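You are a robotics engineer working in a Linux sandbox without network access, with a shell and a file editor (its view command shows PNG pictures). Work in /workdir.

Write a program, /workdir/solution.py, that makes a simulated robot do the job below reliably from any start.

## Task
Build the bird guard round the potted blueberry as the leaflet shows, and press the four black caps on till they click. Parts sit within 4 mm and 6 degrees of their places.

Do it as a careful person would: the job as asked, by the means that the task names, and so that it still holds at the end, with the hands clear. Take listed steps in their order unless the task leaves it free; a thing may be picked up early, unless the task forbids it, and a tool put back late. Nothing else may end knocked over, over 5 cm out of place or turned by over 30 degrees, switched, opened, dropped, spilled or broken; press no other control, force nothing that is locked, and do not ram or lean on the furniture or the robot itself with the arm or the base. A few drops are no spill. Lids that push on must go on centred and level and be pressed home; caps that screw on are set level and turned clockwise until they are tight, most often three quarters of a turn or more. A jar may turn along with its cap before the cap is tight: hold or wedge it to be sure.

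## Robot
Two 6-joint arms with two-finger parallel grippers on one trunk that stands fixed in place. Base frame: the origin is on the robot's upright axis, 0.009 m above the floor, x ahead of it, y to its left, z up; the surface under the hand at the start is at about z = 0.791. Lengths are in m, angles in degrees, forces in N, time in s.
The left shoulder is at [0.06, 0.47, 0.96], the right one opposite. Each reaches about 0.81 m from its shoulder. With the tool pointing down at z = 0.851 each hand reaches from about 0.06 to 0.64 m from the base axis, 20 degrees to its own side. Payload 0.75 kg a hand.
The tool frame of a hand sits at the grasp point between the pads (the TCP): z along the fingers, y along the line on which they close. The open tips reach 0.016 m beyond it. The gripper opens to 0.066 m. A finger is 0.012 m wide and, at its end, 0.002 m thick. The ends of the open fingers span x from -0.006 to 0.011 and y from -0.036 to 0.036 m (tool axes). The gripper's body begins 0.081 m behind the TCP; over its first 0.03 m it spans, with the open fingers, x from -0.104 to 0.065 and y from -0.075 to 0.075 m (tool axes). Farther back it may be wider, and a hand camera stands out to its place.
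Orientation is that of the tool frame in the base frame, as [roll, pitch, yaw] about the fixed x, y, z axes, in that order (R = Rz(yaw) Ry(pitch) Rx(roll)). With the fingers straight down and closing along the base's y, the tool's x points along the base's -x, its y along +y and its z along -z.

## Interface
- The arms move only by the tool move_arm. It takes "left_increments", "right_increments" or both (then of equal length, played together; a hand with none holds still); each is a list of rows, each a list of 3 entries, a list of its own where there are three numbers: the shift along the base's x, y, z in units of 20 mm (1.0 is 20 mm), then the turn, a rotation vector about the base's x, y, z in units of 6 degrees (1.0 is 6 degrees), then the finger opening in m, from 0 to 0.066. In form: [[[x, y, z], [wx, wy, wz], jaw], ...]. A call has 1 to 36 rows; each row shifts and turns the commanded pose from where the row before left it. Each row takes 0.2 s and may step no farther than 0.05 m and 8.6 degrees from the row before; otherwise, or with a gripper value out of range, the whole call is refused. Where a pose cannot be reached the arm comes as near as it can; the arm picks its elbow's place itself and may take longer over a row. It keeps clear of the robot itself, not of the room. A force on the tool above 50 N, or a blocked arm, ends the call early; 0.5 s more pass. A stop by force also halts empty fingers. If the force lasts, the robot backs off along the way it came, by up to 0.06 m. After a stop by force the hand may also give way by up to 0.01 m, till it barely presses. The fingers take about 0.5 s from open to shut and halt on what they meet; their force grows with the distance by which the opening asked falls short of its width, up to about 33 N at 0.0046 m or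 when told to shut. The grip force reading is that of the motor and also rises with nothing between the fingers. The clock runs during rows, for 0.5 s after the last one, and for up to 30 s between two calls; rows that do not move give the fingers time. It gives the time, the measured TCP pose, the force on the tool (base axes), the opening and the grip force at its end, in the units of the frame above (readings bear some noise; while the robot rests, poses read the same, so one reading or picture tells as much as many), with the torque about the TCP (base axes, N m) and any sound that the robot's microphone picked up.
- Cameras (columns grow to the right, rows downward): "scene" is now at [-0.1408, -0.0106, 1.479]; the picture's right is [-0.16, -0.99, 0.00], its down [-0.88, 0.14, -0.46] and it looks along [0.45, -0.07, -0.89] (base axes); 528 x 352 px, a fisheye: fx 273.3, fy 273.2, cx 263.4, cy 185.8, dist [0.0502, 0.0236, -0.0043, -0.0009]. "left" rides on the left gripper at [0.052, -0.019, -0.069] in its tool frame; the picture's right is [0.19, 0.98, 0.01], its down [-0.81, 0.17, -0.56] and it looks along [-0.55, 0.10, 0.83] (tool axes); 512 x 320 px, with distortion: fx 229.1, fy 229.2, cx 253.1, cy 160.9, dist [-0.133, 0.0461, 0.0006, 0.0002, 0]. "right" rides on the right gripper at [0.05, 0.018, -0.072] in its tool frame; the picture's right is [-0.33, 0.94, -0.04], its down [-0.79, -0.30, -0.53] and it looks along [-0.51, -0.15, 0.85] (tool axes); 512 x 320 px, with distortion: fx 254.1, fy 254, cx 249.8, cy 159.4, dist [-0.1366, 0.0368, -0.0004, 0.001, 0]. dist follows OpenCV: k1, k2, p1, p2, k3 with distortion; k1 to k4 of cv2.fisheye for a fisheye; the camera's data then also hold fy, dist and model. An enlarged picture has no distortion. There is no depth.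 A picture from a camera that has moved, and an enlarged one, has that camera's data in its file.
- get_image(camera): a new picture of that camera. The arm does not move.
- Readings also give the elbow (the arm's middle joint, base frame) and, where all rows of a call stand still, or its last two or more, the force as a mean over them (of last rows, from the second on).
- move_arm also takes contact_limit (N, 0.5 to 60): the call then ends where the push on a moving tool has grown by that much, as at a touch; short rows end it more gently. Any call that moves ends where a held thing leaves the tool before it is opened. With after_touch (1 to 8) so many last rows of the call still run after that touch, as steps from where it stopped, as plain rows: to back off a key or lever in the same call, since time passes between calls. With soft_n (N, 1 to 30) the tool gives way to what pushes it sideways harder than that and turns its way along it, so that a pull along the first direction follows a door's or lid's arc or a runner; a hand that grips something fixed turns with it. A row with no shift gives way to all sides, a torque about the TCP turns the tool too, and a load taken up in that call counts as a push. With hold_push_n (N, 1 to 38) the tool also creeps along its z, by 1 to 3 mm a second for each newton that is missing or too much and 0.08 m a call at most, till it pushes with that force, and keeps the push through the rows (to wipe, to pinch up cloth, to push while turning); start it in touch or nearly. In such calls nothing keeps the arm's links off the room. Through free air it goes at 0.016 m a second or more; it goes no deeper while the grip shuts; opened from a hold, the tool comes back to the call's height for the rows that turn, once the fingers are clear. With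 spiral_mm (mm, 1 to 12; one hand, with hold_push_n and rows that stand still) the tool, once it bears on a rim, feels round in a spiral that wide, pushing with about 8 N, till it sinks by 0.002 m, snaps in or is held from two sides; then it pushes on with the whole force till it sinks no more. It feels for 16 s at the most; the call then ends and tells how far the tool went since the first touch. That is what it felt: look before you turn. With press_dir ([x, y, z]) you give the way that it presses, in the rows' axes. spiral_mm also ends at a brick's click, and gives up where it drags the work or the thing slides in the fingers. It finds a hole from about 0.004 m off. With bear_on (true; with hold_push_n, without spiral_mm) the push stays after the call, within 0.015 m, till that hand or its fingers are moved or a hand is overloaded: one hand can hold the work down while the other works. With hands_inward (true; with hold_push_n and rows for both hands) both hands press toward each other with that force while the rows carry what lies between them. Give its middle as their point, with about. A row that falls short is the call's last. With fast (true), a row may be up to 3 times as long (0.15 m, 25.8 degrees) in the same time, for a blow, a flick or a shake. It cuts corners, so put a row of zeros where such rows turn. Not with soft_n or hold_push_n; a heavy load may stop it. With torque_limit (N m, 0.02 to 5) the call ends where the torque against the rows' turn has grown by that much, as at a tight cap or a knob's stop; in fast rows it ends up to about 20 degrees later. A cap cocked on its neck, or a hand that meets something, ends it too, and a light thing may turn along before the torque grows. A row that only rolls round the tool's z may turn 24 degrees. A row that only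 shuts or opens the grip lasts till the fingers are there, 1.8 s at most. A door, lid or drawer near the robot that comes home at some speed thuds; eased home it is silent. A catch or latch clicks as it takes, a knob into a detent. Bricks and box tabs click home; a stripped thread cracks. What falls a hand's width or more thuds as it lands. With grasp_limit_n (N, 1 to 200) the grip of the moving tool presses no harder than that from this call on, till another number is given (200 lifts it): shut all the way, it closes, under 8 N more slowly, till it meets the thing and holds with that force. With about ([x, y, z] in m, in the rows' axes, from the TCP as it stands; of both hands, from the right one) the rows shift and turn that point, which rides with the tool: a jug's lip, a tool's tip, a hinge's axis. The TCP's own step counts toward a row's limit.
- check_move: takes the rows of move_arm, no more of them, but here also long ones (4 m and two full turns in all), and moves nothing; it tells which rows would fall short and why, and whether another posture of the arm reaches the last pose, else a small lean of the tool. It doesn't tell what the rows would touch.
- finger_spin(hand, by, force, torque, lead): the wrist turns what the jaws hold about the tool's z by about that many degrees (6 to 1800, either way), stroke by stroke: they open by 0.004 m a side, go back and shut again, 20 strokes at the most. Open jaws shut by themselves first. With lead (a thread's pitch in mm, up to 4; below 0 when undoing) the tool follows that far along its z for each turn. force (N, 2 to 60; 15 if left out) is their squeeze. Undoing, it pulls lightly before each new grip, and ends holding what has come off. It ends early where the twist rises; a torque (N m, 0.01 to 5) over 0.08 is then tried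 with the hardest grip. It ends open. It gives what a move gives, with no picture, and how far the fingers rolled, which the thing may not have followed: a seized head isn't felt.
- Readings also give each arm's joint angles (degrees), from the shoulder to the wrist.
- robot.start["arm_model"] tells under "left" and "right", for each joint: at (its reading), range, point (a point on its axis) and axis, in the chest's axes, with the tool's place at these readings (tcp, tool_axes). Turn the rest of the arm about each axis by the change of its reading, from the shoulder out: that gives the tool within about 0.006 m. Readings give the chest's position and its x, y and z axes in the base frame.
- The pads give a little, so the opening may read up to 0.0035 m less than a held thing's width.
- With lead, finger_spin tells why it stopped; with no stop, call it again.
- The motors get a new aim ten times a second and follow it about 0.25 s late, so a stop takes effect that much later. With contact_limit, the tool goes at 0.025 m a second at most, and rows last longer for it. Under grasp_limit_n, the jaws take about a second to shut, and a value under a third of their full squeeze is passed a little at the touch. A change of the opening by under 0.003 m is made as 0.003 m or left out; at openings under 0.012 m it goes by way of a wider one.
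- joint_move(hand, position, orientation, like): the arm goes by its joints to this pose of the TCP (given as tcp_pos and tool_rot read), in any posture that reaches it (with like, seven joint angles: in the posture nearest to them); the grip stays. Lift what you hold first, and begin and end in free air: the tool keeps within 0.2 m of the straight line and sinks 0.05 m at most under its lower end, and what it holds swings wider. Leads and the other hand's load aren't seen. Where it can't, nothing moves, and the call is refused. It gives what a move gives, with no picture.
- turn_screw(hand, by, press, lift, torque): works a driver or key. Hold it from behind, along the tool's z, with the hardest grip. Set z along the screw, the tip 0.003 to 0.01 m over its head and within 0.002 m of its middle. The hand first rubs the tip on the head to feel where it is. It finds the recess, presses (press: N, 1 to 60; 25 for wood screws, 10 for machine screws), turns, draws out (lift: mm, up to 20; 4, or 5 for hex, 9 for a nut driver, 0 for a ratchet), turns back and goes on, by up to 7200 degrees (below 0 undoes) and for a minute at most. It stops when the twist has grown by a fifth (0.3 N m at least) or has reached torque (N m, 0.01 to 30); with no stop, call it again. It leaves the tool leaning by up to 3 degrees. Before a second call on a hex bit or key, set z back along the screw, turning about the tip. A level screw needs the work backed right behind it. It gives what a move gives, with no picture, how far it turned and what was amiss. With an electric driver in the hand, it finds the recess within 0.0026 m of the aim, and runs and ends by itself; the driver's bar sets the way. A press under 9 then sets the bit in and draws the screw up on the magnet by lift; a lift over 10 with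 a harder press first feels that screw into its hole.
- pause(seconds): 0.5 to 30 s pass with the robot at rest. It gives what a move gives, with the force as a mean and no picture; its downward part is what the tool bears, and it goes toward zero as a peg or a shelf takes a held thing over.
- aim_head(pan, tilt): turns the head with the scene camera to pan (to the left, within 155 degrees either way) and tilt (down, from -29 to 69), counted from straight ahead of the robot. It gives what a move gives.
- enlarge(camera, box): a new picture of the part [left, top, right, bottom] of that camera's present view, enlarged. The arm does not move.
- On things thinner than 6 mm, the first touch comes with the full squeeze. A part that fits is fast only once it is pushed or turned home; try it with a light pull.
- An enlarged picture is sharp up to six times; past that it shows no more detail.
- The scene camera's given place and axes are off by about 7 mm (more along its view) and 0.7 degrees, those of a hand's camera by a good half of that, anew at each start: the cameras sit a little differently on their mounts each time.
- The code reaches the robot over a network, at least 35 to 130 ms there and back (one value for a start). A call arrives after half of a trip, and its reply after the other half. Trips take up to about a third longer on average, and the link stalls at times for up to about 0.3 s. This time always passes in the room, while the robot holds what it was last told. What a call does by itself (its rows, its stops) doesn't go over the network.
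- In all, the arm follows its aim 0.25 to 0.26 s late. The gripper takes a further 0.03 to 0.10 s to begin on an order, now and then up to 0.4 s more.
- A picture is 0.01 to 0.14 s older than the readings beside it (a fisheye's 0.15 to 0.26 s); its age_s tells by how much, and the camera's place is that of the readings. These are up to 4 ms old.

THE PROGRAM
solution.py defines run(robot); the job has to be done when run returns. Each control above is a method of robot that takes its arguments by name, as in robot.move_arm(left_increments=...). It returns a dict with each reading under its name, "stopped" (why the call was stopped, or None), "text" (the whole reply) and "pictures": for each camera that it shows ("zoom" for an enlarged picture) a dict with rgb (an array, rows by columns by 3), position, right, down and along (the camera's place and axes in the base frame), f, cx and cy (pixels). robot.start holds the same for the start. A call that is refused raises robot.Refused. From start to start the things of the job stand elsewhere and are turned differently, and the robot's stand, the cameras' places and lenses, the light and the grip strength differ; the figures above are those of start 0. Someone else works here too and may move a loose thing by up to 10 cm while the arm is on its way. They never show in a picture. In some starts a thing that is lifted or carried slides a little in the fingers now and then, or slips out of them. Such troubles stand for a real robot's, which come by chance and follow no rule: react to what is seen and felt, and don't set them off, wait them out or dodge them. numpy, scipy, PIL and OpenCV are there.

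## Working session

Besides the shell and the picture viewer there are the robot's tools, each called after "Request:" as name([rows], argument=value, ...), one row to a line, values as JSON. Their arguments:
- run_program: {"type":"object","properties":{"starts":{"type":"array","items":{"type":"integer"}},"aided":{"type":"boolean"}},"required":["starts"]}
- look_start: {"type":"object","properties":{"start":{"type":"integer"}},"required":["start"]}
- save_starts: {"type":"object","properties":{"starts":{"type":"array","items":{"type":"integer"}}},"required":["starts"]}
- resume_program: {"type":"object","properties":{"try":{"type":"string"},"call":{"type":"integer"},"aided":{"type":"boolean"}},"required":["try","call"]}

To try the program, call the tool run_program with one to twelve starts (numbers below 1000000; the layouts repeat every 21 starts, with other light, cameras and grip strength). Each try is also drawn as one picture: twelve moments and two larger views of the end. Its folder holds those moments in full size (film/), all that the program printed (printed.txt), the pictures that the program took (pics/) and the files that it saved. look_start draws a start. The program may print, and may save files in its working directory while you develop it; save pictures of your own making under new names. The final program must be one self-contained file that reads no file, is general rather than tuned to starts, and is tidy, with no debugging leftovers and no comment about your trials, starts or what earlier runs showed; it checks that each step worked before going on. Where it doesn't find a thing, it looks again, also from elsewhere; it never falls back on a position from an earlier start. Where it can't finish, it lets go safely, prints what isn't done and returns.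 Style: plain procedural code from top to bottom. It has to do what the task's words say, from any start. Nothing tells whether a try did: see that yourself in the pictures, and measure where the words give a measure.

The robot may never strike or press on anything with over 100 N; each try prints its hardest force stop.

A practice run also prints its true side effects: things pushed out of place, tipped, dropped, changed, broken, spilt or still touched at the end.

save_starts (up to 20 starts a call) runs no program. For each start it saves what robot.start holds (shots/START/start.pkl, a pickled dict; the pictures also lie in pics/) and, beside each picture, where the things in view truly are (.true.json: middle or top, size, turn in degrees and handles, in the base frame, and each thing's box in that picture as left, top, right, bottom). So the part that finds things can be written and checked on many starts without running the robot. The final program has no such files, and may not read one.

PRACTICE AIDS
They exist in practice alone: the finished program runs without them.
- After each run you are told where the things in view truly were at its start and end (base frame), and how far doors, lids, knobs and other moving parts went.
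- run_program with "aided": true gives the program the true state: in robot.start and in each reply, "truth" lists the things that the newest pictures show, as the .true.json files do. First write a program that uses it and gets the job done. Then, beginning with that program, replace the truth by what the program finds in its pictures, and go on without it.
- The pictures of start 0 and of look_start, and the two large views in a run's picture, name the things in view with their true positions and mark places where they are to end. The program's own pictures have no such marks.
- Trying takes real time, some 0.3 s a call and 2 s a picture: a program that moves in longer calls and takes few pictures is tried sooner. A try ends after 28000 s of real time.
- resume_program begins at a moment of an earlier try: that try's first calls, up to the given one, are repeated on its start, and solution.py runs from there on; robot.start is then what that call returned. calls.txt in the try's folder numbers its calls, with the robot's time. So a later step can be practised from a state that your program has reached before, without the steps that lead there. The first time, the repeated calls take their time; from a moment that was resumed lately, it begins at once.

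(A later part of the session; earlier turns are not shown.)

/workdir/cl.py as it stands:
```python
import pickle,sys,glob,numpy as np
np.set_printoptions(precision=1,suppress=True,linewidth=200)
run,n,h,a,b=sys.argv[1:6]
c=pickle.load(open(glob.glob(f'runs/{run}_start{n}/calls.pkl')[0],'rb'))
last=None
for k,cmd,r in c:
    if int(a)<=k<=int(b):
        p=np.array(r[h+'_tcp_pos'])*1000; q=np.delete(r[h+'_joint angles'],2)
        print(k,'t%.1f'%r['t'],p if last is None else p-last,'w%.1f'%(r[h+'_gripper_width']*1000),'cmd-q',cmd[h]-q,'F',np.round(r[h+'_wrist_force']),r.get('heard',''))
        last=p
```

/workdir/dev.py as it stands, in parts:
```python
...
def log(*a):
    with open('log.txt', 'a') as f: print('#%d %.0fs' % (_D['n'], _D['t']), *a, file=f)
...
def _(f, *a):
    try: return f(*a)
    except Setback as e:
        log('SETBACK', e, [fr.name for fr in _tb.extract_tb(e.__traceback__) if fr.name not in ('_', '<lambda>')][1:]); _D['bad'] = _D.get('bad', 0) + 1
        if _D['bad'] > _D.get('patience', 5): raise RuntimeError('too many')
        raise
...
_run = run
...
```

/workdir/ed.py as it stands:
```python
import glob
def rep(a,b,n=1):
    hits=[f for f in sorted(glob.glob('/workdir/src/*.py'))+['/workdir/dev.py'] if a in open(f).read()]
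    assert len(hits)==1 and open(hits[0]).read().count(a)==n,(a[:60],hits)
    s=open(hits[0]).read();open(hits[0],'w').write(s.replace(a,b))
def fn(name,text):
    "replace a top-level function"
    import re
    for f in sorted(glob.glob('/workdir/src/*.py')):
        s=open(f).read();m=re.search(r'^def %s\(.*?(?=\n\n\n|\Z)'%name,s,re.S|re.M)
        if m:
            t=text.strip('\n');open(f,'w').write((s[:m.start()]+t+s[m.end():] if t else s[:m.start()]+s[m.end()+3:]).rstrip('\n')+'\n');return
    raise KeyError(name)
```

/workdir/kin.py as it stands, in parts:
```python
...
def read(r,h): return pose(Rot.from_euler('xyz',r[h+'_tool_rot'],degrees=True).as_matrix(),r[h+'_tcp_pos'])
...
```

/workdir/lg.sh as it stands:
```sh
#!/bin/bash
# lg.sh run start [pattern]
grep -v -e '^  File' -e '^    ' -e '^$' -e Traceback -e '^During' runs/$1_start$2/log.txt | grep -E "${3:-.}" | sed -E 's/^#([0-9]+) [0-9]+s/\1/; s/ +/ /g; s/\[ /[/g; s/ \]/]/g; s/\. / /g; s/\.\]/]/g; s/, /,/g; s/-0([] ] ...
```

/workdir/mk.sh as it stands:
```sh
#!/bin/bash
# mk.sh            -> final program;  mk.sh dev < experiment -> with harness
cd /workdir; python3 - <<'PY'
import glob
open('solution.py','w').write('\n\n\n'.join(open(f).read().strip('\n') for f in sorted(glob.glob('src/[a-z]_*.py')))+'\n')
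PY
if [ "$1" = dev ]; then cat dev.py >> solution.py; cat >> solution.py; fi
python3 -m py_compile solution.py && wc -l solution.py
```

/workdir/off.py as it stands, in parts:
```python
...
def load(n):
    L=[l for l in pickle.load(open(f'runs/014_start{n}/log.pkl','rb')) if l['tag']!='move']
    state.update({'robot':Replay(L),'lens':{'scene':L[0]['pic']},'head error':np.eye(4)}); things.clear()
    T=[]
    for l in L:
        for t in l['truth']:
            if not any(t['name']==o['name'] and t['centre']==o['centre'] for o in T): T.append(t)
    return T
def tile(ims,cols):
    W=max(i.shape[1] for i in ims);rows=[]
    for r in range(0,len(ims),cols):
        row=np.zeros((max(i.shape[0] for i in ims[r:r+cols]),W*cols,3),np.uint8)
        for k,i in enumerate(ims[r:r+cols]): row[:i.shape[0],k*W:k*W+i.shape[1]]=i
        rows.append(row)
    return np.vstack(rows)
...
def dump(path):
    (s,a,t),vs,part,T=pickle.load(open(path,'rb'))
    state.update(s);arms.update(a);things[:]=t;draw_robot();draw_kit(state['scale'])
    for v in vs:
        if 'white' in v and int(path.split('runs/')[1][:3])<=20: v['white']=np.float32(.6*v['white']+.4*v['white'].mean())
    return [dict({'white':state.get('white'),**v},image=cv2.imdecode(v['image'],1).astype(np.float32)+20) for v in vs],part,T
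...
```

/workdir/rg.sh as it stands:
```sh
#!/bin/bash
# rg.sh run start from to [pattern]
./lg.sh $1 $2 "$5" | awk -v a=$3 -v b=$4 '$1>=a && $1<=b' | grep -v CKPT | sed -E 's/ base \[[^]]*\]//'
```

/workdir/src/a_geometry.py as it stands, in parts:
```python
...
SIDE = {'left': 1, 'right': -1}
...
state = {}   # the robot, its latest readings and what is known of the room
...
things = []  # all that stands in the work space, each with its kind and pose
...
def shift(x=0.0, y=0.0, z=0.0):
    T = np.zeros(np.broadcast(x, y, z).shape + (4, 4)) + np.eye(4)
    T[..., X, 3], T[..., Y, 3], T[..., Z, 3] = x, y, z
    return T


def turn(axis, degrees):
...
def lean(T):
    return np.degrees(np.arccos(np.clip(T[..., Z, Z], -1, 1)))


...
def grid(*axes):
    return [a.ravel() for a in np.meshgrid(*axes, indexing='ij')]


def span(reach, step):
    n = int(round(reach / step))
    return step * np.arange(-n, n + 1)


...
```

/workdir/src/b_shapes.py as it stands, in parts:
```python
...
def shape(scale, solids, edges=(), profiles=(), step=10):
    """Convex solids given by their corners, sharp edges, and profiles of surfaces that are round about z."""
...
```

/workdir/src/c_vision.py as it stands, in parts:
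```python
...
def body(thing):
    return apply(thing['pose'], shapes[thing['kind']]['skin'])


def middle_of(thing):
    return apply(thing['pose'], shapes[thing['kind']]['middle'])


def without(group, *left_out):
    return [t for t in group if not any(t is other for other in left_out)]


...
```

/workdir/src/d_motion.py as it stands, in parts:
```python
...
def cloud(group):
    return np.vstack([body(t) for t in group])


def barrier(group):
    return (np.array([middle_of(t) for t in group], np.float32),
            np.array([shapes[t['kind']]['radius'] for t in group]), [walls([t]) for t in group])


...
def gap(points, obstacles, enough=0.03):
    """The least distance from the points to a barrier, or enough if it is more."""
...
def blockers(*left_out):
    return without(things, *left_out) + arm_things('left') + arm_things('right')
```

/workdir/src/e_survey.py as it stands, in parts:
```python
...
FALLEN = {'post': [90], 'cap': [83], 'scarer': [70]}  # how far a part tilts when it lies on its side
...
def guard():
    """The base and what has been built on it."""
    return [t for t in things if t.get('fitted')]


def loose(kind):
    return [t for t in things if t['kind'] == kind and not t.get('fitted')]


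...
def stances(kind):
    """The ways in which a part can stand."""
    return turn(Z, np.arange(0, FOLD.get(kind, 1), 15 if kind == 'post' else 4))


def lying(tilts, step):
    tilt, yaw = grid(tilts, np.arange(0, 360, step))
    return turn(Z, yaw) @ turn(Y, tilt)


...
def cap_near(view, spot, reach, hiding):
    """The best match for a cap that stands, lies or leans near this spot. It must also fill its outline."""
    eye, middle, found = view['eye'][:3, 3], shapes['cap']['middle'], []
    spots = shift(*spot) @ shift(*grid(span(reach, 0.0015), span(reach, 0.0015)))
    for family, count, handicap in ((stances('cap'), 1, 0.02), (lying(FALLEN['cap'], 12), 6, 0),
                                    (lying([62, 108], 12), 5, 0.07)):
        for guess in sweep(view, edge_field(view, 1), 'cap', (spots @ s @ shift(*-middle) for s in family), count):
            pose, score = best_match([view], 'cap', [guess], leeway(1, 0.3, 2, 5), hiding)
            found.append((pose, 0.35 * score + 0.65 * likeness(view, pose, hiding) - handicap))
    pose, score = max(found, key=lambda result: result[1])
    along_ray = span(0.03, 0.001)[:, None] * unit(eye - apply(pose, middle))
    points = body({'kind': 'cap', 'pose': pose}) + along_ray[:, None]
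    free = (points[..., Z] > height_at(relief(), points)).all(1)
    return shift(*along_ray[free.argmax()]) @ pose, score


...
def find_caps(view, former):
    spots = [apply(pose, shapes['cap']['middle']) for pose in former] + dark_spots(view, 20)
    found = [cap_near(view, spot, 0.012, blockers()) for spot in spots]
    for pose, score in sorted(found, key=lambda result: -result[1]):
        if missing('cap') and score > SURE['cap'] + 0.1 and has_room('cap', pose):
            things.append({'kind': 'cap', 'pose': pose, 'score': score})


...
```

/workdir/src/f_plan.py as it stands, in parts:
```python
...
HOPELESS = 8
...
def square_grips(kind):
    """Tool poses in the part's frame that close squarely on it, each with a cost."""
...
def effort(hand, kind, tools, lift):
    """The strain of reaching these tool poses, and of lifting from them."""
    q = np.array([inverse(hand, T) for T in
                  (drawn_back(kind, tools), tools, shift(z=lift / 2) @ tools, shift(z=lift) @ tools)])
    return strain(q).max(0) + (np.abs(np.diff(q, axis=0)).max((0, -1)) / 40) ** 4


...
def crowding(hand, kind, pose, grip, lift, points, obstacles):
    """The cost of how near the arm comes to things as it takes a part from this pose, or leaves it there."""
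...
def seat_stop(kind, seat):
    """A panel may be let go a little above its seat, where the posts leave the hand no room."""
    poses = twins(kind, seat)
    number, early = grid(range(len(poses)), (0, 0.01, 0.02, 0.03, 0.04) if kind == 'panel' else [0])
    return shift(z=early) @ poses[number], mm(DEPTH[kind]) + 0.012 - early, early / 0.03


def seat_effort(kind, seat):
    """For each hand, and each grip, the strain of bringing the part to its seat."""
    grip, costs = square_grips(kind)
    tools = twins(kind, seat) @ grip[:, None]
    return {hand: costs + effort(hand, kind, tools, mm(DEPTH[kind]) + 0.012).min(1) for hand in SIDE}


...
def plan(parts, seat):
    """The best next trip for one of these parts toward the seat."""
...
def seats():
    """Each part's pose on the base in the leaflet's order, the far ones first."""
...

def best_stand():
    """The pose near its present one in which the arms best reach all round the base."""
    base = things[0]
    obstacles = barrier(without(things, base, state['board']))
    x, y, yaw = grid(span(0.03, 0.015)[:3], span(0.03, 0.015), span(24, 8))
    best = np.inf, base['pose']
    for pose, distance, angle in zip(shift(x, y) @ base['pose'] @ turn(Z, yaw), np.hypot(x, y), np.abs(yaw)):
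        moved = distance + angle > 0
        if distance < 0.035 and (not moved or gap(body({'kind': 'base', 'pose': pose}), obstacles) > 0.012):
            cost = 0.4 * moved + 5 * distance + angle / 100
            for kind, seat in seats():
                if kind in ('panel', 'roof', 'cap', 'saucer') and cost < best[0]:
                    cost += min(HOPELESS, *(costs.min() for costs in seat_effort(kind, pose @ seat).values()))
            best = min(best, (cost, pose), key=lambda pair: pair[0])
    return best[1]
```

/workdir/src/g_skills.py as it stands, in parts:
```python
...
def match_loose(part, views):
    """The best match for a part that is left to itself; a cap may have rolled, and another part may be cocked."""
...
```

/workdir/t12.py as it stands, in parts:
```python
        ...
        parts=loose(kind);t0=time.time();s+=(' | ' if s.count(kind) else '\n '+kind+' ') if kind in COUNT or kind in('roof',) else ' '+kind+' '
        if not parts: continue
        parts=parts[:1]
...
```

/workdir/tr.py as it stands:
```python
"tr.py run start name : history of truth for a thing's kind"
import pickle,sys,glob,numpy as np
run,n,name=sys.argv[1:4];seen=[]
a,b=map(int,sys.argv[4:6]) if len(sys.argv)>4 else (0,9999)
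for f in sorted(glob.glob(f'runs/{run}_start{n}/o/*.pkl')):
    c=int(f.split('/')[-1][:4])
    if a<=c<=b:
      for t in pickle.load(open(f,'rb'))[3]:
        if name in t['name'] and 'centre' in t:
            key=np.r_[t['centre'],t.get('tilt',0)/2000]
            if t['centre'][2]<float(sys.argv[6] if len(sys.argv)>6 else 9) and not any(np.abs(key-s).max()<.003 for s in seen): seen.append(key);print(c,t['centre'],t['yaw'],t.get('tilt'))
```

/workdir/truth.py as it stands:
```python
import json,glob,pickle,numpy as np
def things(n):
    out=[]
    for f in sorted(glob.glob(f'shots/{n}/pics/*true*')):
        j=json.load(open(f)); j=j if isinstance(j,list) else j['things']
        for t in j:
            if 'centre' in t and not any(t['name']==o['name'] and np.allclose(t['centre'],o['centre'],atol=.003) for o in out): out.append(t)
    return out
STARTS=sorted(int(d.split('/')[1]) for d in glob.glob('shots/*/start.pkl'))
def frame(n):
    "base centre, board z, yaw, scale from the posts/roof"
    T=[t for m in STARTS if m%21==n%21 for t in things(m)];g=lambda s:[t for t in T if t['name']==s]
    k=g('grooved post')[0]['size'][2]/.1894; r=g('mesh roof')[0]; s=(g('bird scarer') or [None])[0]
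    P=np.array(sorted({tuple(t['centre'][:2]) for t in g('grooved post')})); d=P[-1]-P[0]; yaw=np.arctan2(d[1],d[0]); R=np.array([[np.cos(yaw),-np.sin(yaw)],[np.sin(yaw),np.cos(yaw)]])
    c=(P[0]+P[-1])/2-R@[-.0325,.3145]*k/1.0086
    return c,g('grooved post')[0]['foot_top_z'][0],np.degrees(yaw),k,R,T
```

```bash
cd /workdir && python3 - <<'EOF'
from ed import *
fn('seat_effort','')
fn('best_stand','''
def best_stand():
    """The pose near its present one in which the arms best get the panels into all sides of the base."""
    base, (grip, costs) = things[0], square_grips('panel')
    posts = [{'kind': kind, 'pose': base['pose'] @ seat} for kind, seat in seats() if kind == 'post']
    sides = [seat_stop(kind, seat) for kind, seat in seats() if kind == 'panel']
    scene = cloud(posts), barrier(posts)
    costs = costs[:, None] + [[crowding('left', 'panel', base['pose'] @ pose, g, 0, *scene) for pose in sides[0][0]]
                              for g in grip]
    obstacles = barrier(without(things, base, state['board']))
    x, y, yaw = grid(span(0.03, 0.015)[:3], span(0.03, 0.015), span(24, 8))
    best = np.inf, base['pose']
    for pose, distance, angle in zip(shift(x, y) @ base['pose'] @ turn(Z, yaw), np.hypot(x, y), np.abs(yaw)):
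        moved = distance + angle > 0
        if distance < 0.035 and (not moved or gap(body({'kind': 'base', 'pose': pose}), obstacles) > 0.012):
            cost = 0.5 * moved + 5 * distance + angle / 100
            for poses, lifts, extra in sides:
                efforts = [effort(hand, 'panel', pose @ poses @ grip[:, None], lifts) for hand in SIDE]
                cost += min(HOPELESS, (costs + extra + efforts).min())
            best = min(best, (cost, pose), key=lambda pair: pair[0])
    return best[1]
''')
EOF
ls runs/020_start0 runs/020_start0/film
```

```text
runs/020_start0:
cal.pkl
calls.pkl
calls.txt
ck
film
film.png
log.txt
o
pics
printed.txt
solution.py

runs/020_start0/film:
00_0s.png
01_25s.png
02_74s.png
03_100s.png
04_168s.png
05_214s.png
06_306s.png
07_392s.png
08_544s.png
09_675s.png
10_891s.png
11_945s.png
```

View /workdir/runs/020_start0/film.png

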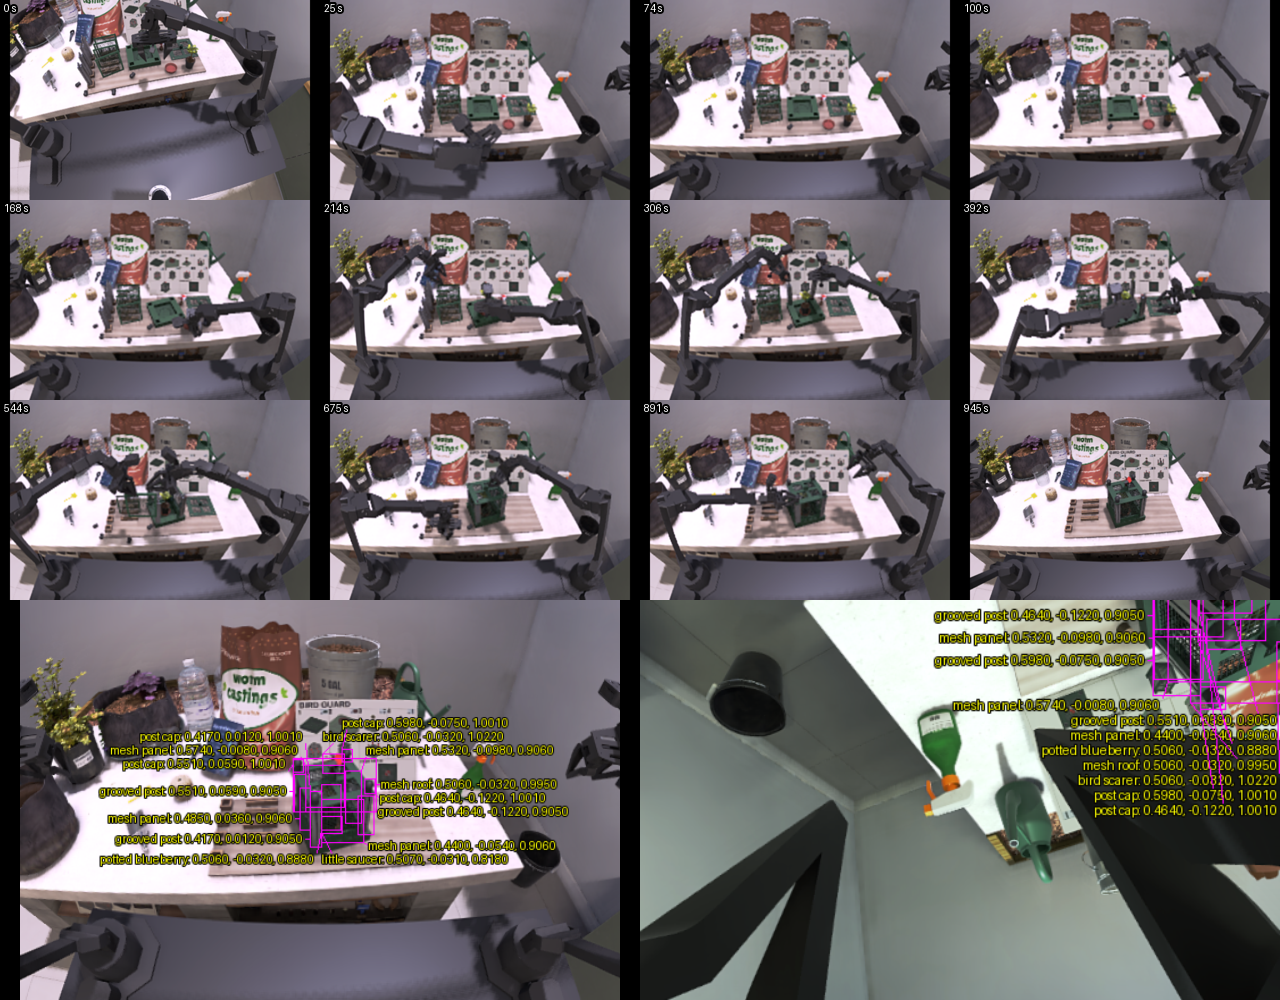

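```bash
cd /workdir && sed -e "s/        if not parts: continue/        if not parts or kind in ('cap','scarer','roof','saucer','plant'): continue/" t12.py > t12b.py; timeout 500 python3 t12b.py 0 1 2 3 4 5 6 7 9 > /tmp/a.txt 2>&1 & timeout 500 python3 t12b.py 31 32 12 13 14 15 16 18 19 41 > /tmp/b.txt 2>&1; wait; cat /tmp/a.txt /tmp/b.txt | grep -E '==|panel|rror' | paste - - | cut -c1-190
```

```text
== 0 [ 0.54 -0.02  0.8 ] yaw 4 move [-30. -15.] 24 1.1s	 panel Ls1.5 d40t65 | Lh2.1 Rs0.5 d0t45 | Lh2.8 Rs1.2 d30t55 | Ls1.3 d30t55
== 1 [0.51 0.   0.81] yaw 4 move [-30.  15.] 8 1.1s	 panel Ls1.6 d40t65 | Lh2.7 Rs1.2 d30t55 | Ls1.2 d30t55 | Ls0.7 d10t45
== 2 [ 0.45 -0.13  0.81] yaw 1 move [-15. -15.] 0 1.1s	 panel Rs2.0 d0t45 | Rs0.2 d0t45 | Rs1.3 d20t45 | Ls1.9 d40t65
== 3 [ 0.57 -0.03  0.8 ] yaw 6 move [-30. -15.] 24 1.1s	 panel Ls2.0 d40t65 | Lh2.5 Rs1.0 d20t45 | Lh2.8 Rs1.3 d30t55 | Ls1.7 d40t55
== 4 [0.53 0.03 0.81] yaw 0 move [-30.   0.] 16 1.1s	 panel Ls1.6 d40t65 | Lh2.7 Rs1.1 d20t55 | Ls1.4 d30t55 | Ls0.8 d10t45
== 5 [ 0.53 -0.06  0.82] yaw -5 move [-30.   0.] -8 1.1s	 panel Lh3.2 Rs1.7 d40t65 | Lh2.4 Rs0.8 d0t45 | Ls1.5 d40t65 | Lh3.7 Rs0.5 d0t45
== 6 [ 0.5  -0.04  0.81] yaw -2 move [-15. -30.] -16 1.0s	 panel Lh2.8 Rs1.2 d20t55 3s | Lh2.1 Rs0.5 d0t45 | Ls1.4 d40t65 | Lh1.9 Rs0.3 d0t45
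== 7 [0.48 0.   0.81] yaw -2 move [-30.  15.] 8 1.1s	 panel Ls1.6 d40t65 | Lh2.6 Rs1.0 d0t45 | Ls0.7 d10t45 | Ls0.6 d10t45
== 9 [0.52 0.01 0.82] yaw 4 move [-30.  15.] 8 1.0s	 panel Ls1.7 d40t65 | Lh2.8 Rs1.3 d30t55 | Ls1.2 d30t55 | Ls0.7 d10t45
== 31 [ 0.47 -0.03  0.81] yaw 1 move [-15. -30.] -16 1.1s	 panel Lh2.7 Rs1.1 d10t55 4s | Lh2.1 Rs0.6 d0t45 4s | Ls1.2 d30t55 | Ls1.5 d40t65
== 32 [ 0.52 -0.16  0.82] yaw -2 move [-15. -30.] -16 1.1s	 panel Lh2.8 Rs1.3 d30t55 4s | Rs1.5 d20t55 | Rs3.0 d40t65 3s | Lh4.6 Rs0.3 d0t25
== 12 [ 0.48 -0.1   0.82] yaw -5 move [-30.   0.] -24 1.1s	 panel Lh2.3 Rs0.7 d0t45 4s | Lh2.3 Rs0.8 d0t45 3s | Ls1.5 d40t65 | Lh1.9 Rs0.4 d0t35
== 13 [ 0.5  -0.09  0.81] yaw -6 move [-30.   0.] -24 1.0s	 panel Lh2.1 Rs0.5 d0t45 3s | Lh2.1 Rs0.6 d0t45 | Ls1.3 d30t55 | Lh2.0 Rs0.2 d0t35
== 14 [ 0.54 -0.11  0.82] yaw -0 move [-30.   0.] -24 1.1s	 panel Lh2.8 Rs1.3 d30t55 4s | Lh2.2 Rs0.6 d0t45 | Ls1.9 d40t65 | Lh2.2 Rs0.3 d0t45
== 15 [ 0.45 -0.09  0.8 ] yaw -1 move [-30.  15.] -16 1.0s	 panel Lh2.1 Rs0.5 d0t45 3s | Rs1.4 d0t45 | Ls1.1 d30t55 | Ls1.3 d30t55
== 16 [ 0.53 -0.03  0.81] yaw -6 move [-30.   0.] -8 1.1s	 panel Lh3.1 Rs1.6 d40t65 | Lh2.6 Rs1.0 d20t55 | Ls1.1 d30t55 | Ls4.2 d40t65
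== 18 [ 0.49 -0.09  0.82] yaw 1 move [-30.   0.] -24 1.1s	 panel Lh2.1 Rs0.5 d0t45 4s | Lh2.0 Rs0.5 d0t45 | Ls1.4 d30t55 | Lh1.9 Rs0.2 d0t35
== 19 [0.49 0.   0.82] yaw -1 move [-30.   0.] -24 1.0s	 panel Lh2.9 Rs1.3 d30t55 | Ls1.4 d40t65 | Ls0.7 d10t45 | Ls1.5 d40t65
== 41 [ 0.51 -0.15  0.8 ] yaw -5 move [-30.   0.] 0 1.1s	 panel Lh2.7 Rs1.1 d20t55 3s | Rs0.7 d0t45 | Lh2.5 Rs0.8 d0t45 3s | Lh4.8 Rs0.2 d0t25
```

```bash
cd /workdir && python3 - <<'EOF'
import cv2,numpy as np
a=cv2.imread('runs/020_start0/film.png')[735:865,270:400];b=cv2.imread('runs/020_start0/film/11_945s.png');print(b.shape)
b=cv2.resize(b,(600,400),interpolation=cv2.INTER_CUBIC)[135:265,250:380]
cv2.imwrite('v/a.png',cv2.resize(np.hstack([a,b]),None,fx=4,fy=4,interpolation=cv2.INTER_CUBIC))
from ed import *
rep("cost = 0.5 * moved + 5 * distance + angle / 100","cost = moved + 10 * distance + (angle / 22) ** 3")
EOF
timeout 500 python3 t12b.py 0 1 2 3 4 5 6 7 9 > /tmp/a.txt 2>&1 & timeout 500 python3 t12b.py 31 32 12 13 14 15 16 18 19 41 > /tmp/b.txt 2>&1; wait; cat /tmp/a.txt /tmp/b.txt | grep -E '==|panel|rror' | paste - - | cut -c1-190
```

```text
(400, 640, 3)
== 0 [ 0.54 -0.02  0.8 ] yaw 4 move [-30. -15.] 16 1.0s	 panel Ls1.8 d40t65 | Lh2.1 Rs0.5 d0t45 | Lh3.0 Rs1.5 d40t65 | Ls1.1 d30t55
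== 1 [0.51 0.   0.81] yaw 4 move [-30.  15.] 8 1.1s	 panel Ls1.6 d40t65 | Lh2.7 Rs1.2 d30t55 | Ls1.2 d30t55 | Ls0.7 d10t45
== 2 [ 0.45 -0.13  0.81] yaw 1 move [0. 0.] 0 1.1s	 panel Lh3.0 Rs1.6 d40t65 4s | Rs0.3 d0t45 | Rs1.5 d20t55 | Ls1.7 d40t65
== 3 [ 0.57 -0.03  0.8 ] yaw 6 move [-30.   0.] 16 1.0s	 panel Ls2.8 d40t65 | Lh2.6 Rs1.1 d20t45 | Lh3.1 Rs1.6 d40t65 | Ls1.4 d30t55
== 4 [0.53 0.03 0.81] yaw 0 move [-30.  15.] 8 1.0s	 panel Ls2.1 d40t65 | Lh3.0 Rs1.5 d40t65 | Ls0.9 d10t45 | Ls0.8 d10t45
== 5 [ 0.53 -0.06  0.82] yaw -5 move [-30.   0.] -8 1.0s	 panel Lh3.2 Rs1.7 d40t65 | Lh2.4 Rs0.8 d0t45 | Ls1.5 d40t65 | Lh3.7 Rs0.5 d0t45
== 6 [ 0.5  -0.04  0.81] yaw -2 move [-30.   0.] -8 1.0s	 panel Lh3.0 Rs1.6 d40t65 | Lh2.1 Rs0.5 d0t45 3s | Ls1.1 d30t55 | Ls1.2 d30t55
== 7 [0.48 0.   0.81] yaw -2 move [-30.  15.] 8 1.0s	 panel Ls1.6 d40t65 | Lh2.6 Rs1.0 d0t45 | Ls0.7 d10t45 | Ls0.6 d10t45
== 9 [0.52 0.01 0.82] yaw 4 move [-30.  15.] 8 1.0s	 panel Ls1.7 d40t65 | Lh2.8 Rs1.3 d30t55 | Ls1.2 d30t55 | Ls0.7 d10t45
== 31 [ 0.47 -0.03  0.81] yaw 1 move [-30.   0.] -8 1.2s	 panel Lh3.0 Rs1.6 d40t65 | Lh2.1 Rs0.6 d0t45 4s | Ls1.1 d30t55 | Ls1.1 d30t55
== 32 [ 0.52 -0.16  0.82] yaw -2 move [-30.   0.] -8 1.2s	 panel Lh3.0 Rs1.6 d40t65 4s | Rs1.3 d20t55 | Lh3.1 Rs1.6 d40t65 4s | Lh4.7 Rs0.3 d0t25
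== 12 [ 0.48 -0.1   0.82] yaw -5 move [-30.   0.] -8 1.0s	 panel Lh2.8 Rs1.3 d30t55 3s | Lh2.0 Rs0.5 d0t35 3s | Ls1.6 d40t65 | Ls2.0 d40t65
== 13 [ 0.5  -0.09  0.81] yaw -6 move [-30.   0.] -8 1.0s	 panel Lh2.6 Rs1.0 d20t55 3s | Lh1.8 Rs0.3 d0t35 | Ls1.4 d40t65 | Lh2.0 Rs0.2 d0t35
== 14 [ 0.54 -0.11  0.82] yaw -0 move [-30.   0.] -24 1.1s	 panel Lh2.8 Rs1.3 d30t55 4s | Lh2.2 Rs0.6 d0t45 | Ls1.9 d40t65 | Lh2.2 Rs0.3 d0t45
== 15 [ 0.45 -0.09  0.8 ] yaw -1 move [0. 0.] 0 1.0s	 panel Lh3.0 Rs1.6 d40t65 4s | Rs1.0 d20t45 | Ls2.1 d40t65 | Ls1.4 d40t65
== 16 [ 0.53 -0.03  0.81] yaw -6 move [-30.   0.] -8 1.1s	 panel Lh3.1 Rs1.6 d40t65 | Lh2.6 Rs1.0 d20t55 | Ls1.1 d30t55 | Ls4.2 d40t65
== 18 [ 0.49 -0.09  0.82] yaw 1 move [-30. -15.] 0 1.1s	 panel Lh3.1 Rs1.7 d40t65 3s | Rs1.4 d30t55 | Lh2.9 Rs1.4 d30t55 | Ls1.4 d40t65
== 19 [0.49 0.   0.82] yaw -1 move [-30.  15.] 8 1.1s	 panel Ls1.8 d40t65 | Lh2.7 Rs1.1 d20t55 | Ls1.1 d20t45 | Ls0.7 d10t45
== 41 [ 0.51 -0.15  0.8 ] yaw -5 move [0. 0.] 0 1.1s	 panel Lh3.2 Rs1.6 d30t65 4s | Rs0.8 d0t45 | Lh2.7 Rs1.0 d20t55 4s | Lh4.9 Rs0.3 d0t25
```

View /workdir/v/a.png

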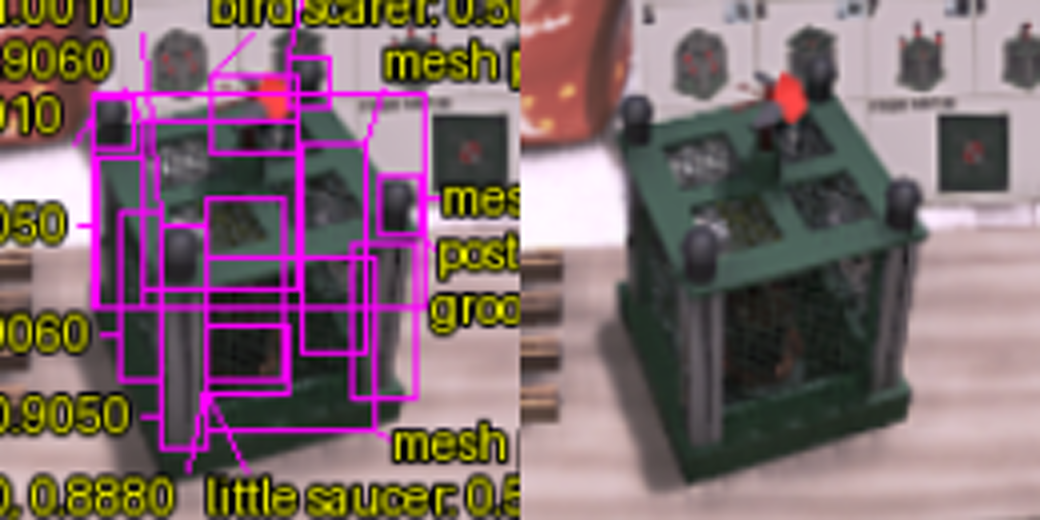

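```bash
cd /workdir && python3 - <<'EOF'
import json,glob
for f in sorted(glob.glob('shots/4/pics/*.true.json'))[:3]:
    d=json.load(open(f));print(f,type(d),list(d)[:5] if isinstance(d,dict) else '')
    T=d['things'] if isinstance(d,dict) else d
    print(sorted({t['name'] for t in T}),{k for t in T for k in t})
    for t in T:
        if 'base' in t['name']: print(t)
EOF
python3 tr.py 020 0 base | cut -c1-100 | head -8; cat runs/020_start0/printed.txt | head
```

```text
shots/4/pics/000_left.true.json <class 'dict'> ['time_s', 'things']
['bird scarer', 'grooved post', 'guard base', 'guard board', 'little saucer', 'mesh panel', 'mesh roof', 'post cap', 'potted blueberry'] {'size', 'centre', 'name', 'box', 'yaw', 'foot_top_z', 'tilt'}
{'name': 'guard base', 'centre': [0.527, 0.025, 0.831], 'size': [0.182, 0.182, 0.032], 'yaw': -90.0, 'tilt': 0, 'foot_top_z': [0.815, 0.847], 'box': [-30, 15, 37, 147]}
shots/4/pics/000_right.true.json <class 'dict'> ['time_s', 'things']
['bird scarer', 'grooved post', 'guard base', 'guard board', 'little saucer', 'mesh panel', 'mesh roof', 'post cap', 'potted blueberry'] {'size', 'centre', 'name', 'box', 'yaw', 'foot_top_z', 'tilt'}
{'name': 'guard base', 'centre': [0.527, 0.025, 0.831], 'size': [0.182, 0.182, 0.032], 'yaw': -90.0, 'tilt': 0, 'foot_top_z': [0.815, 0.847], 'box': [271, 149, 417, 278]}
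shots/4/pics/000_scene.true.json <class 'dict'> ['time_s', 'things']
['bird scarer', 'grooved post', 'guard base', 'guard board', 'little saucer', 'mesh panel', 'mesh roof', 'post cap', 'potted blueberry'] {'size', 'centre', 'name', 'box', 'yaw', 'foot_top_z', 'tilt'}
{'name': 'guard base', 'centre': [0.527, 0.025, 0.831], 'size': [0.182, 0.182, 0.032], 'yaw': -90.0, 'tilt': 0, 'foot_top_z': [0.815, 0.847], 'box': [297, 155, 352, 206]}
The bird guard is built, and all four caps have clicked.
```

View /workdir/start0/pics/000_scene.png

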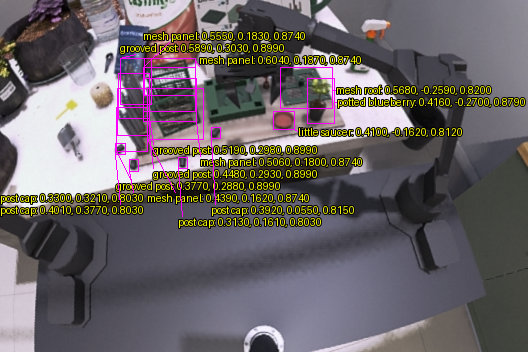

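```bash
cd /workdir && for n in 2 6 31 4; do echo == $n; W=170 ./lg.sh 020 $n | grep -B3 -E 'SETB' | grep -v -E 'survey|^--|no loose' | head -16; done
```

```text
== 2
163 plan right seat 0.5 grip [0.2 -0.6 157] t65 [[11,32,82,70,72,-109]]
163 CKPT seat_part wall 343 cpu 36
164 !! stopped in row 6 (right hand): the force on the tool passed its limit at 50 N (the readings are from after the stop); the commanded pose is now the measured one []
164 SETBACK the right arm was stopped (stopped in row 6 (right hand): the force on the tool passed its limit at 50 N (the readings are from after the stop); the commanded
== 6
516 CKPT step 12 ('cap',) wall 1281 cpu 117
516 plan left put down 4.0 grip [-9.6 0 26] t85 [[25,55,45,-3,70,100],[49,25,99,2,54,-42]]
519 match cap sl 0.37 [0 0 0 0 0 0] err [-17.5 0.2 7.5] lean 83.1/84
519 SETBACK the cap is not seen where it should be ['take','match']
566 CKPT step 13 ('cap',) wall 1479 cpu 154
566 plan left seat 1.3 grip [-9.6 0 26] t85 [[25,55,45,-3,70,100],[74,48,56,-92,62,104]]
569 match cap sl 0.35 [0 0 0 0 0 0] err [-17.5 0.2 7.5] lean 83.1/84
569 SETBACK the cap is not seen where it should be ['take','match']
577 plan left seat 1.3 grip [-9.6 0 26] t85 [[25,55,45,-3,70,100],[74,49,56,-92,62,104]]
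580 match cap sl 0.39 [0 0 0 0 0 0] err [-17.5 0.2 7.5] lean 83.1/84
580 SETBACK the cap is not seen where it should be ['take','match']
== 31
550 CKPT step 14 ('cap',) wall 1337 cpu 141
550 plan left seat 0.3 grip [-9.6 0 26.8] t85 [[56,9,129,3,42,-90],[76,34,82,-87,85,116]]
552 match cap l 0.44 [0 0 0 0 0 0] err [-2 -1.3 -4.6] lean 82.8/180
552 SETBACK the cap is not seen where it should be ['take','match']
566 CKPT seat_part wall 1396 cpu 156
572 match cap slr 0.46 [-6.2 18.1 10.8 59 17.4 0] 
572 to seat [5.3 -15.3 -38.6 -61.7 -18 0] base [0.2 0.9 0.1 0.1] err [-5.6 -0.3 -2.7] lean 64.3/99
572 SETBACK the cap has turned in the fingers ['seat_part','line_up']
== 4
402 CKPT step 10 ('roof',) wall 959 cpu 90
402 plan right seat 1.3 grip [-0.5 -1.8 26.8] t50 [[41,35,96,-73,42,111],[39,45,41,39,60,-55]]
405 match roof sr 0.22 [0 0 0 0 0 0] err [67.7 -14.9 0] lean 0.3/0
405 SETBACK the roof is not seen where it should be ['take','match']
444 to seat [0.8 -0.3 -0.4 -0.2 -0.2 0.2] base [-0.3 0.5 0 0.4] err [3.6 5.8 0.3] lean 0.2/0
444 CKPT step 11 ('cap',) wall 1063 cpu 116
```

```bash
cd /workdir && python3 - <<'EOF'
exec(open('off.py').read())
ims=[cv2.imread('runs/020_start%d/o/%04d_cap.jpg'%a) for a in ((6,519),(31,552),(31,572))]
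print([i.shape for i in ims]);ims=[cv2.resize(i,None,fx=300/i.shape[0],fy=300/i.shape[0],interpolation=cv2.INTER_AREA) for i in ims]
cv2.imwrite('v/a.jpg',tile([np.hstack(ims[:2]),ims[2]],1))
vs,part,T=dump('runs/020_start6/o/0519_cap.pkl');u=min((u for u in T if u['name']=='post cap'),key=lambda u:np.linalg.norm(middle_of(part)-u['centre']))
for v in vs:
    P,s=cap_near(v,middle_of(part),.021,blockers(part));print(v['camera'],1000*(middle_of(dict(part,pose=P))-u['centre']),s)
P,s=match_loose(part,vs);print(1000*(middle_of(dict(part,pose=P))-u['centre']),s)
EOF
W=170 ./rg.sh 020 2 150 166; python3 cl.py 020 2 right 156 166 | cut -c1-150;  W=170 ./rg.sh 020 31 552 590 | grep -v CKPT
```

```text
[(528, 870, 3), (205, 333, 3), (441, 1177, 3)]
scene [-7.16  3.   -1.78] 0.7468019285596798
left [-4.15  3.49 -1.52] 0.5369388596641487
[-5.21  4.21 -2.06] 0.6198778396997696
154 match post lr 0.63 [0.2 0.2 1.5 0 0 -0.1] 
154 to seat [-0.3 -0.4 -1.2 0.1 0.1 0.2] err [7.8 3.3 -0.2] lean 0.1/0
154 plan right seat 1.7 grip [0 0 158.5] t65 [[55,55,41,56,39,-66],[11,32,82,70,72,-109]]
157 match post sr 0.73 [-0.8 -0.3 0.4 0 0.1 0] err [6.1 1.3 0.2] lean 0.3/0
160 took right post True width 22.4 27.1 [-0.4 -0.9 0.1 0 -0.2 -0.2]
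163 match post sr 0.72 [1 0.6 1.6 0.4 -0.2 -0.2] err [5.2 0.7 2.1] lean 0.9/1
163 plan right seat 0.5 grip [0.2 -0.6 157] t65 [[11,32,82,70,72,-109]]
164 !! stopped in row 6 (right hand): the force on the tool passed its limit at 50 N (the readings are from after the stop); the commanded pose is now the measured one []
164 SETBACK the right arm was stopped (stopped in row 6 (right hand): the force on the tool passed its limit at 50 N (the readings are from after the stop); the commanded
158 t258.8 [380.4 149.9 980.4] w41.5 cmd-q [ 0.1 -0.4 -1.3 -0.5 -0.   1.2] F [-11. -15.   1.] 
159 t260.5 [  1.3  32.1 -14.4] w41.5 cmd-q [ 0.2 -0.5 -1.  -0.5  0.2  0.8] F [-13. -19.   1.] 
160 t261.5 [ 0.2 -0.1 -0.2] w22.4 cmd-q [ 0.2 -0.7 -0.8  0.1  0.1  0. ] F [-10. -14.   0.] 
161 t263.5 [-2.3  0.1 26.3] w22.4 cmd-q [-0.1 -3.1 -1.3  0.3  0.  -0.2] F [  3.   4. -10.] 
164 t266.1 [-29.3 -33.6  -7.1] w22.4 cmd-q [-45.9 -18.8  34.1  21.3  27.  -53. ] F [-12. -15.  -1.] 
165 t272.4 [-0.7  1.3 -1.9] w22.4 cmd-q [-0.1 -0.4  0.5  0.3 -0.1 -0.1] F [-12. -17.  -2.] 
166 t274.0 [ 3.5  3.3 45.2] w22.4 cmd-q [-0.2 -3.   1.3  0.5  0.3 -0.4] F [ 2.  1. -8.] 
552 match cap l 0.44 [0 0 0 0 0 0] err [-2 -1.3 -4.6] lean 82.8/180
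552 SETBACK the cap is not seen where it should be ['take','match']
560 survey sc77 ca63
560 plan left seat 0.3 grip [-9.6 0 26.8] t85 [[56,9,129,3,42,-90],[76,34,82,-87,85,116]]
562 match cap l 0.47 [1.4 0 -0.6 -1.6 1.3 -3.7] err [-1 -0.2 -4.6] lean 80.9/180
565 took left cap True width 24.6 33.4 [2 -0.7 -0.6 -0.1 0 -0.1]
566 plan left seat 0.2 grip [-7.6 -0.7 26.2] t85 [[33,23,101,100,68,-125]]
572 match cap slr 0.46 [-6.2 18.1 10.8 59 17.4 0] 
572 to seat [5.3 -15.3 -38.6 -61.7 -18 0] err [-5.6 -0.3 -2.7] lean 64.3/99
572 SETBACK the cap has turned in the fingers ['seat_part','line_up']
580 plan left put down 4.3 grip [-9.6 -1 17.1] t141 [[79,50,77,-51,94,130]]
585 match cap sl 0.85 [3.8 -1.9 9.2 -20.2 10.3 10.2] err [-3.8 -2.3 -0.5] lean 105.4/121
588 plan left seat 0.1 grip [-8.6 0 28.4] t75 [[45,23,110,43,42,84],[31,32,78,77,83,-109]]
```

View /workdir/v/a.jpg

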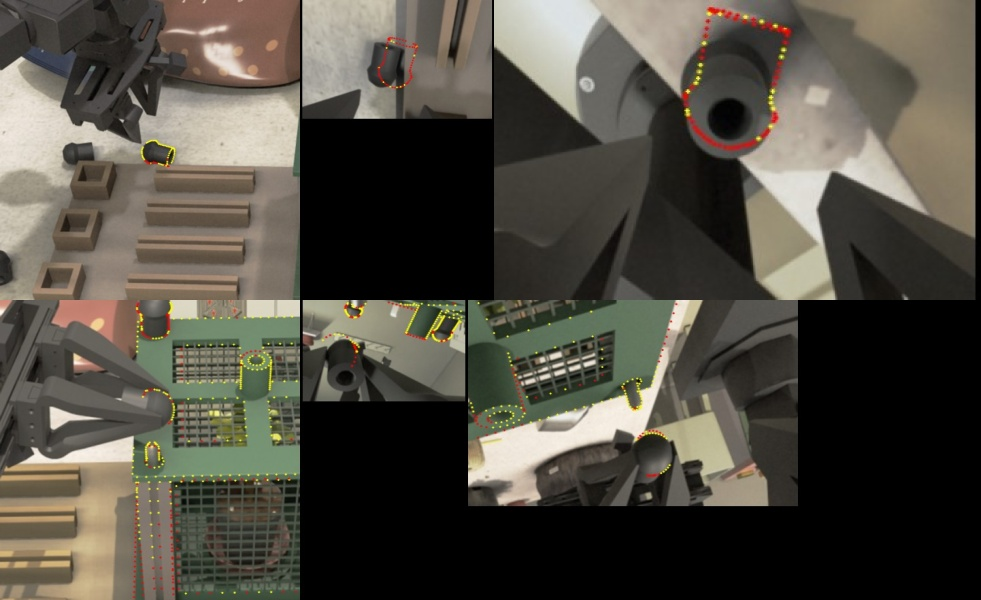

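```bash
cd /workdir && python3 - <<'EOF'
from ed import *
rep("""    for family, count, handicap in ((stances('cap'), 1, 0.02), (lying(FALLEN['cap'], 12), 6, 0),
                                    (lying([62, 108], 12), 5, 0.07)):""","""    for family, count, handicap in ((stances('cap'), 1, 0.02), (lying(FALLEN['cap'], 12), 6, 0),
                                    (lying([62, 108], 12), 5, 0.07), (turn(Y, [180]), 1, 0.04)):""")
s=open('dev.py').read().replace("_D.get('patience', 5)","_D.get('patience', 8)");open('dev.py','w').write(s)
EOF
python3 - <<'EOF'
exec(open('/workdir/off.py').read())
(v,),_,T=dump('runs/020_start31/o/0560_survey.pkl');things[:]=without(things,*loose('cap'));find_caps(v,[]);print([(middle_of(t),lean(t['pose']),t['score']) for t in loose('cap')])
p=plan(loose('cap'),things[0]['pose']@state['seat']);print(p['way'],p['cost'])
EOF
cp -r src old/src_021; ./mk.sh dev <<'EOF'
def experiment(robot): _run(robot); log('END', len(guard()))
EOF
```

```text
[(array([0.23, 0.22, 0.82]), np.float64(179.30270610433263), np.float64(0.7360687784020868))]
put down 5.919728310646007
2175 solution.py
```

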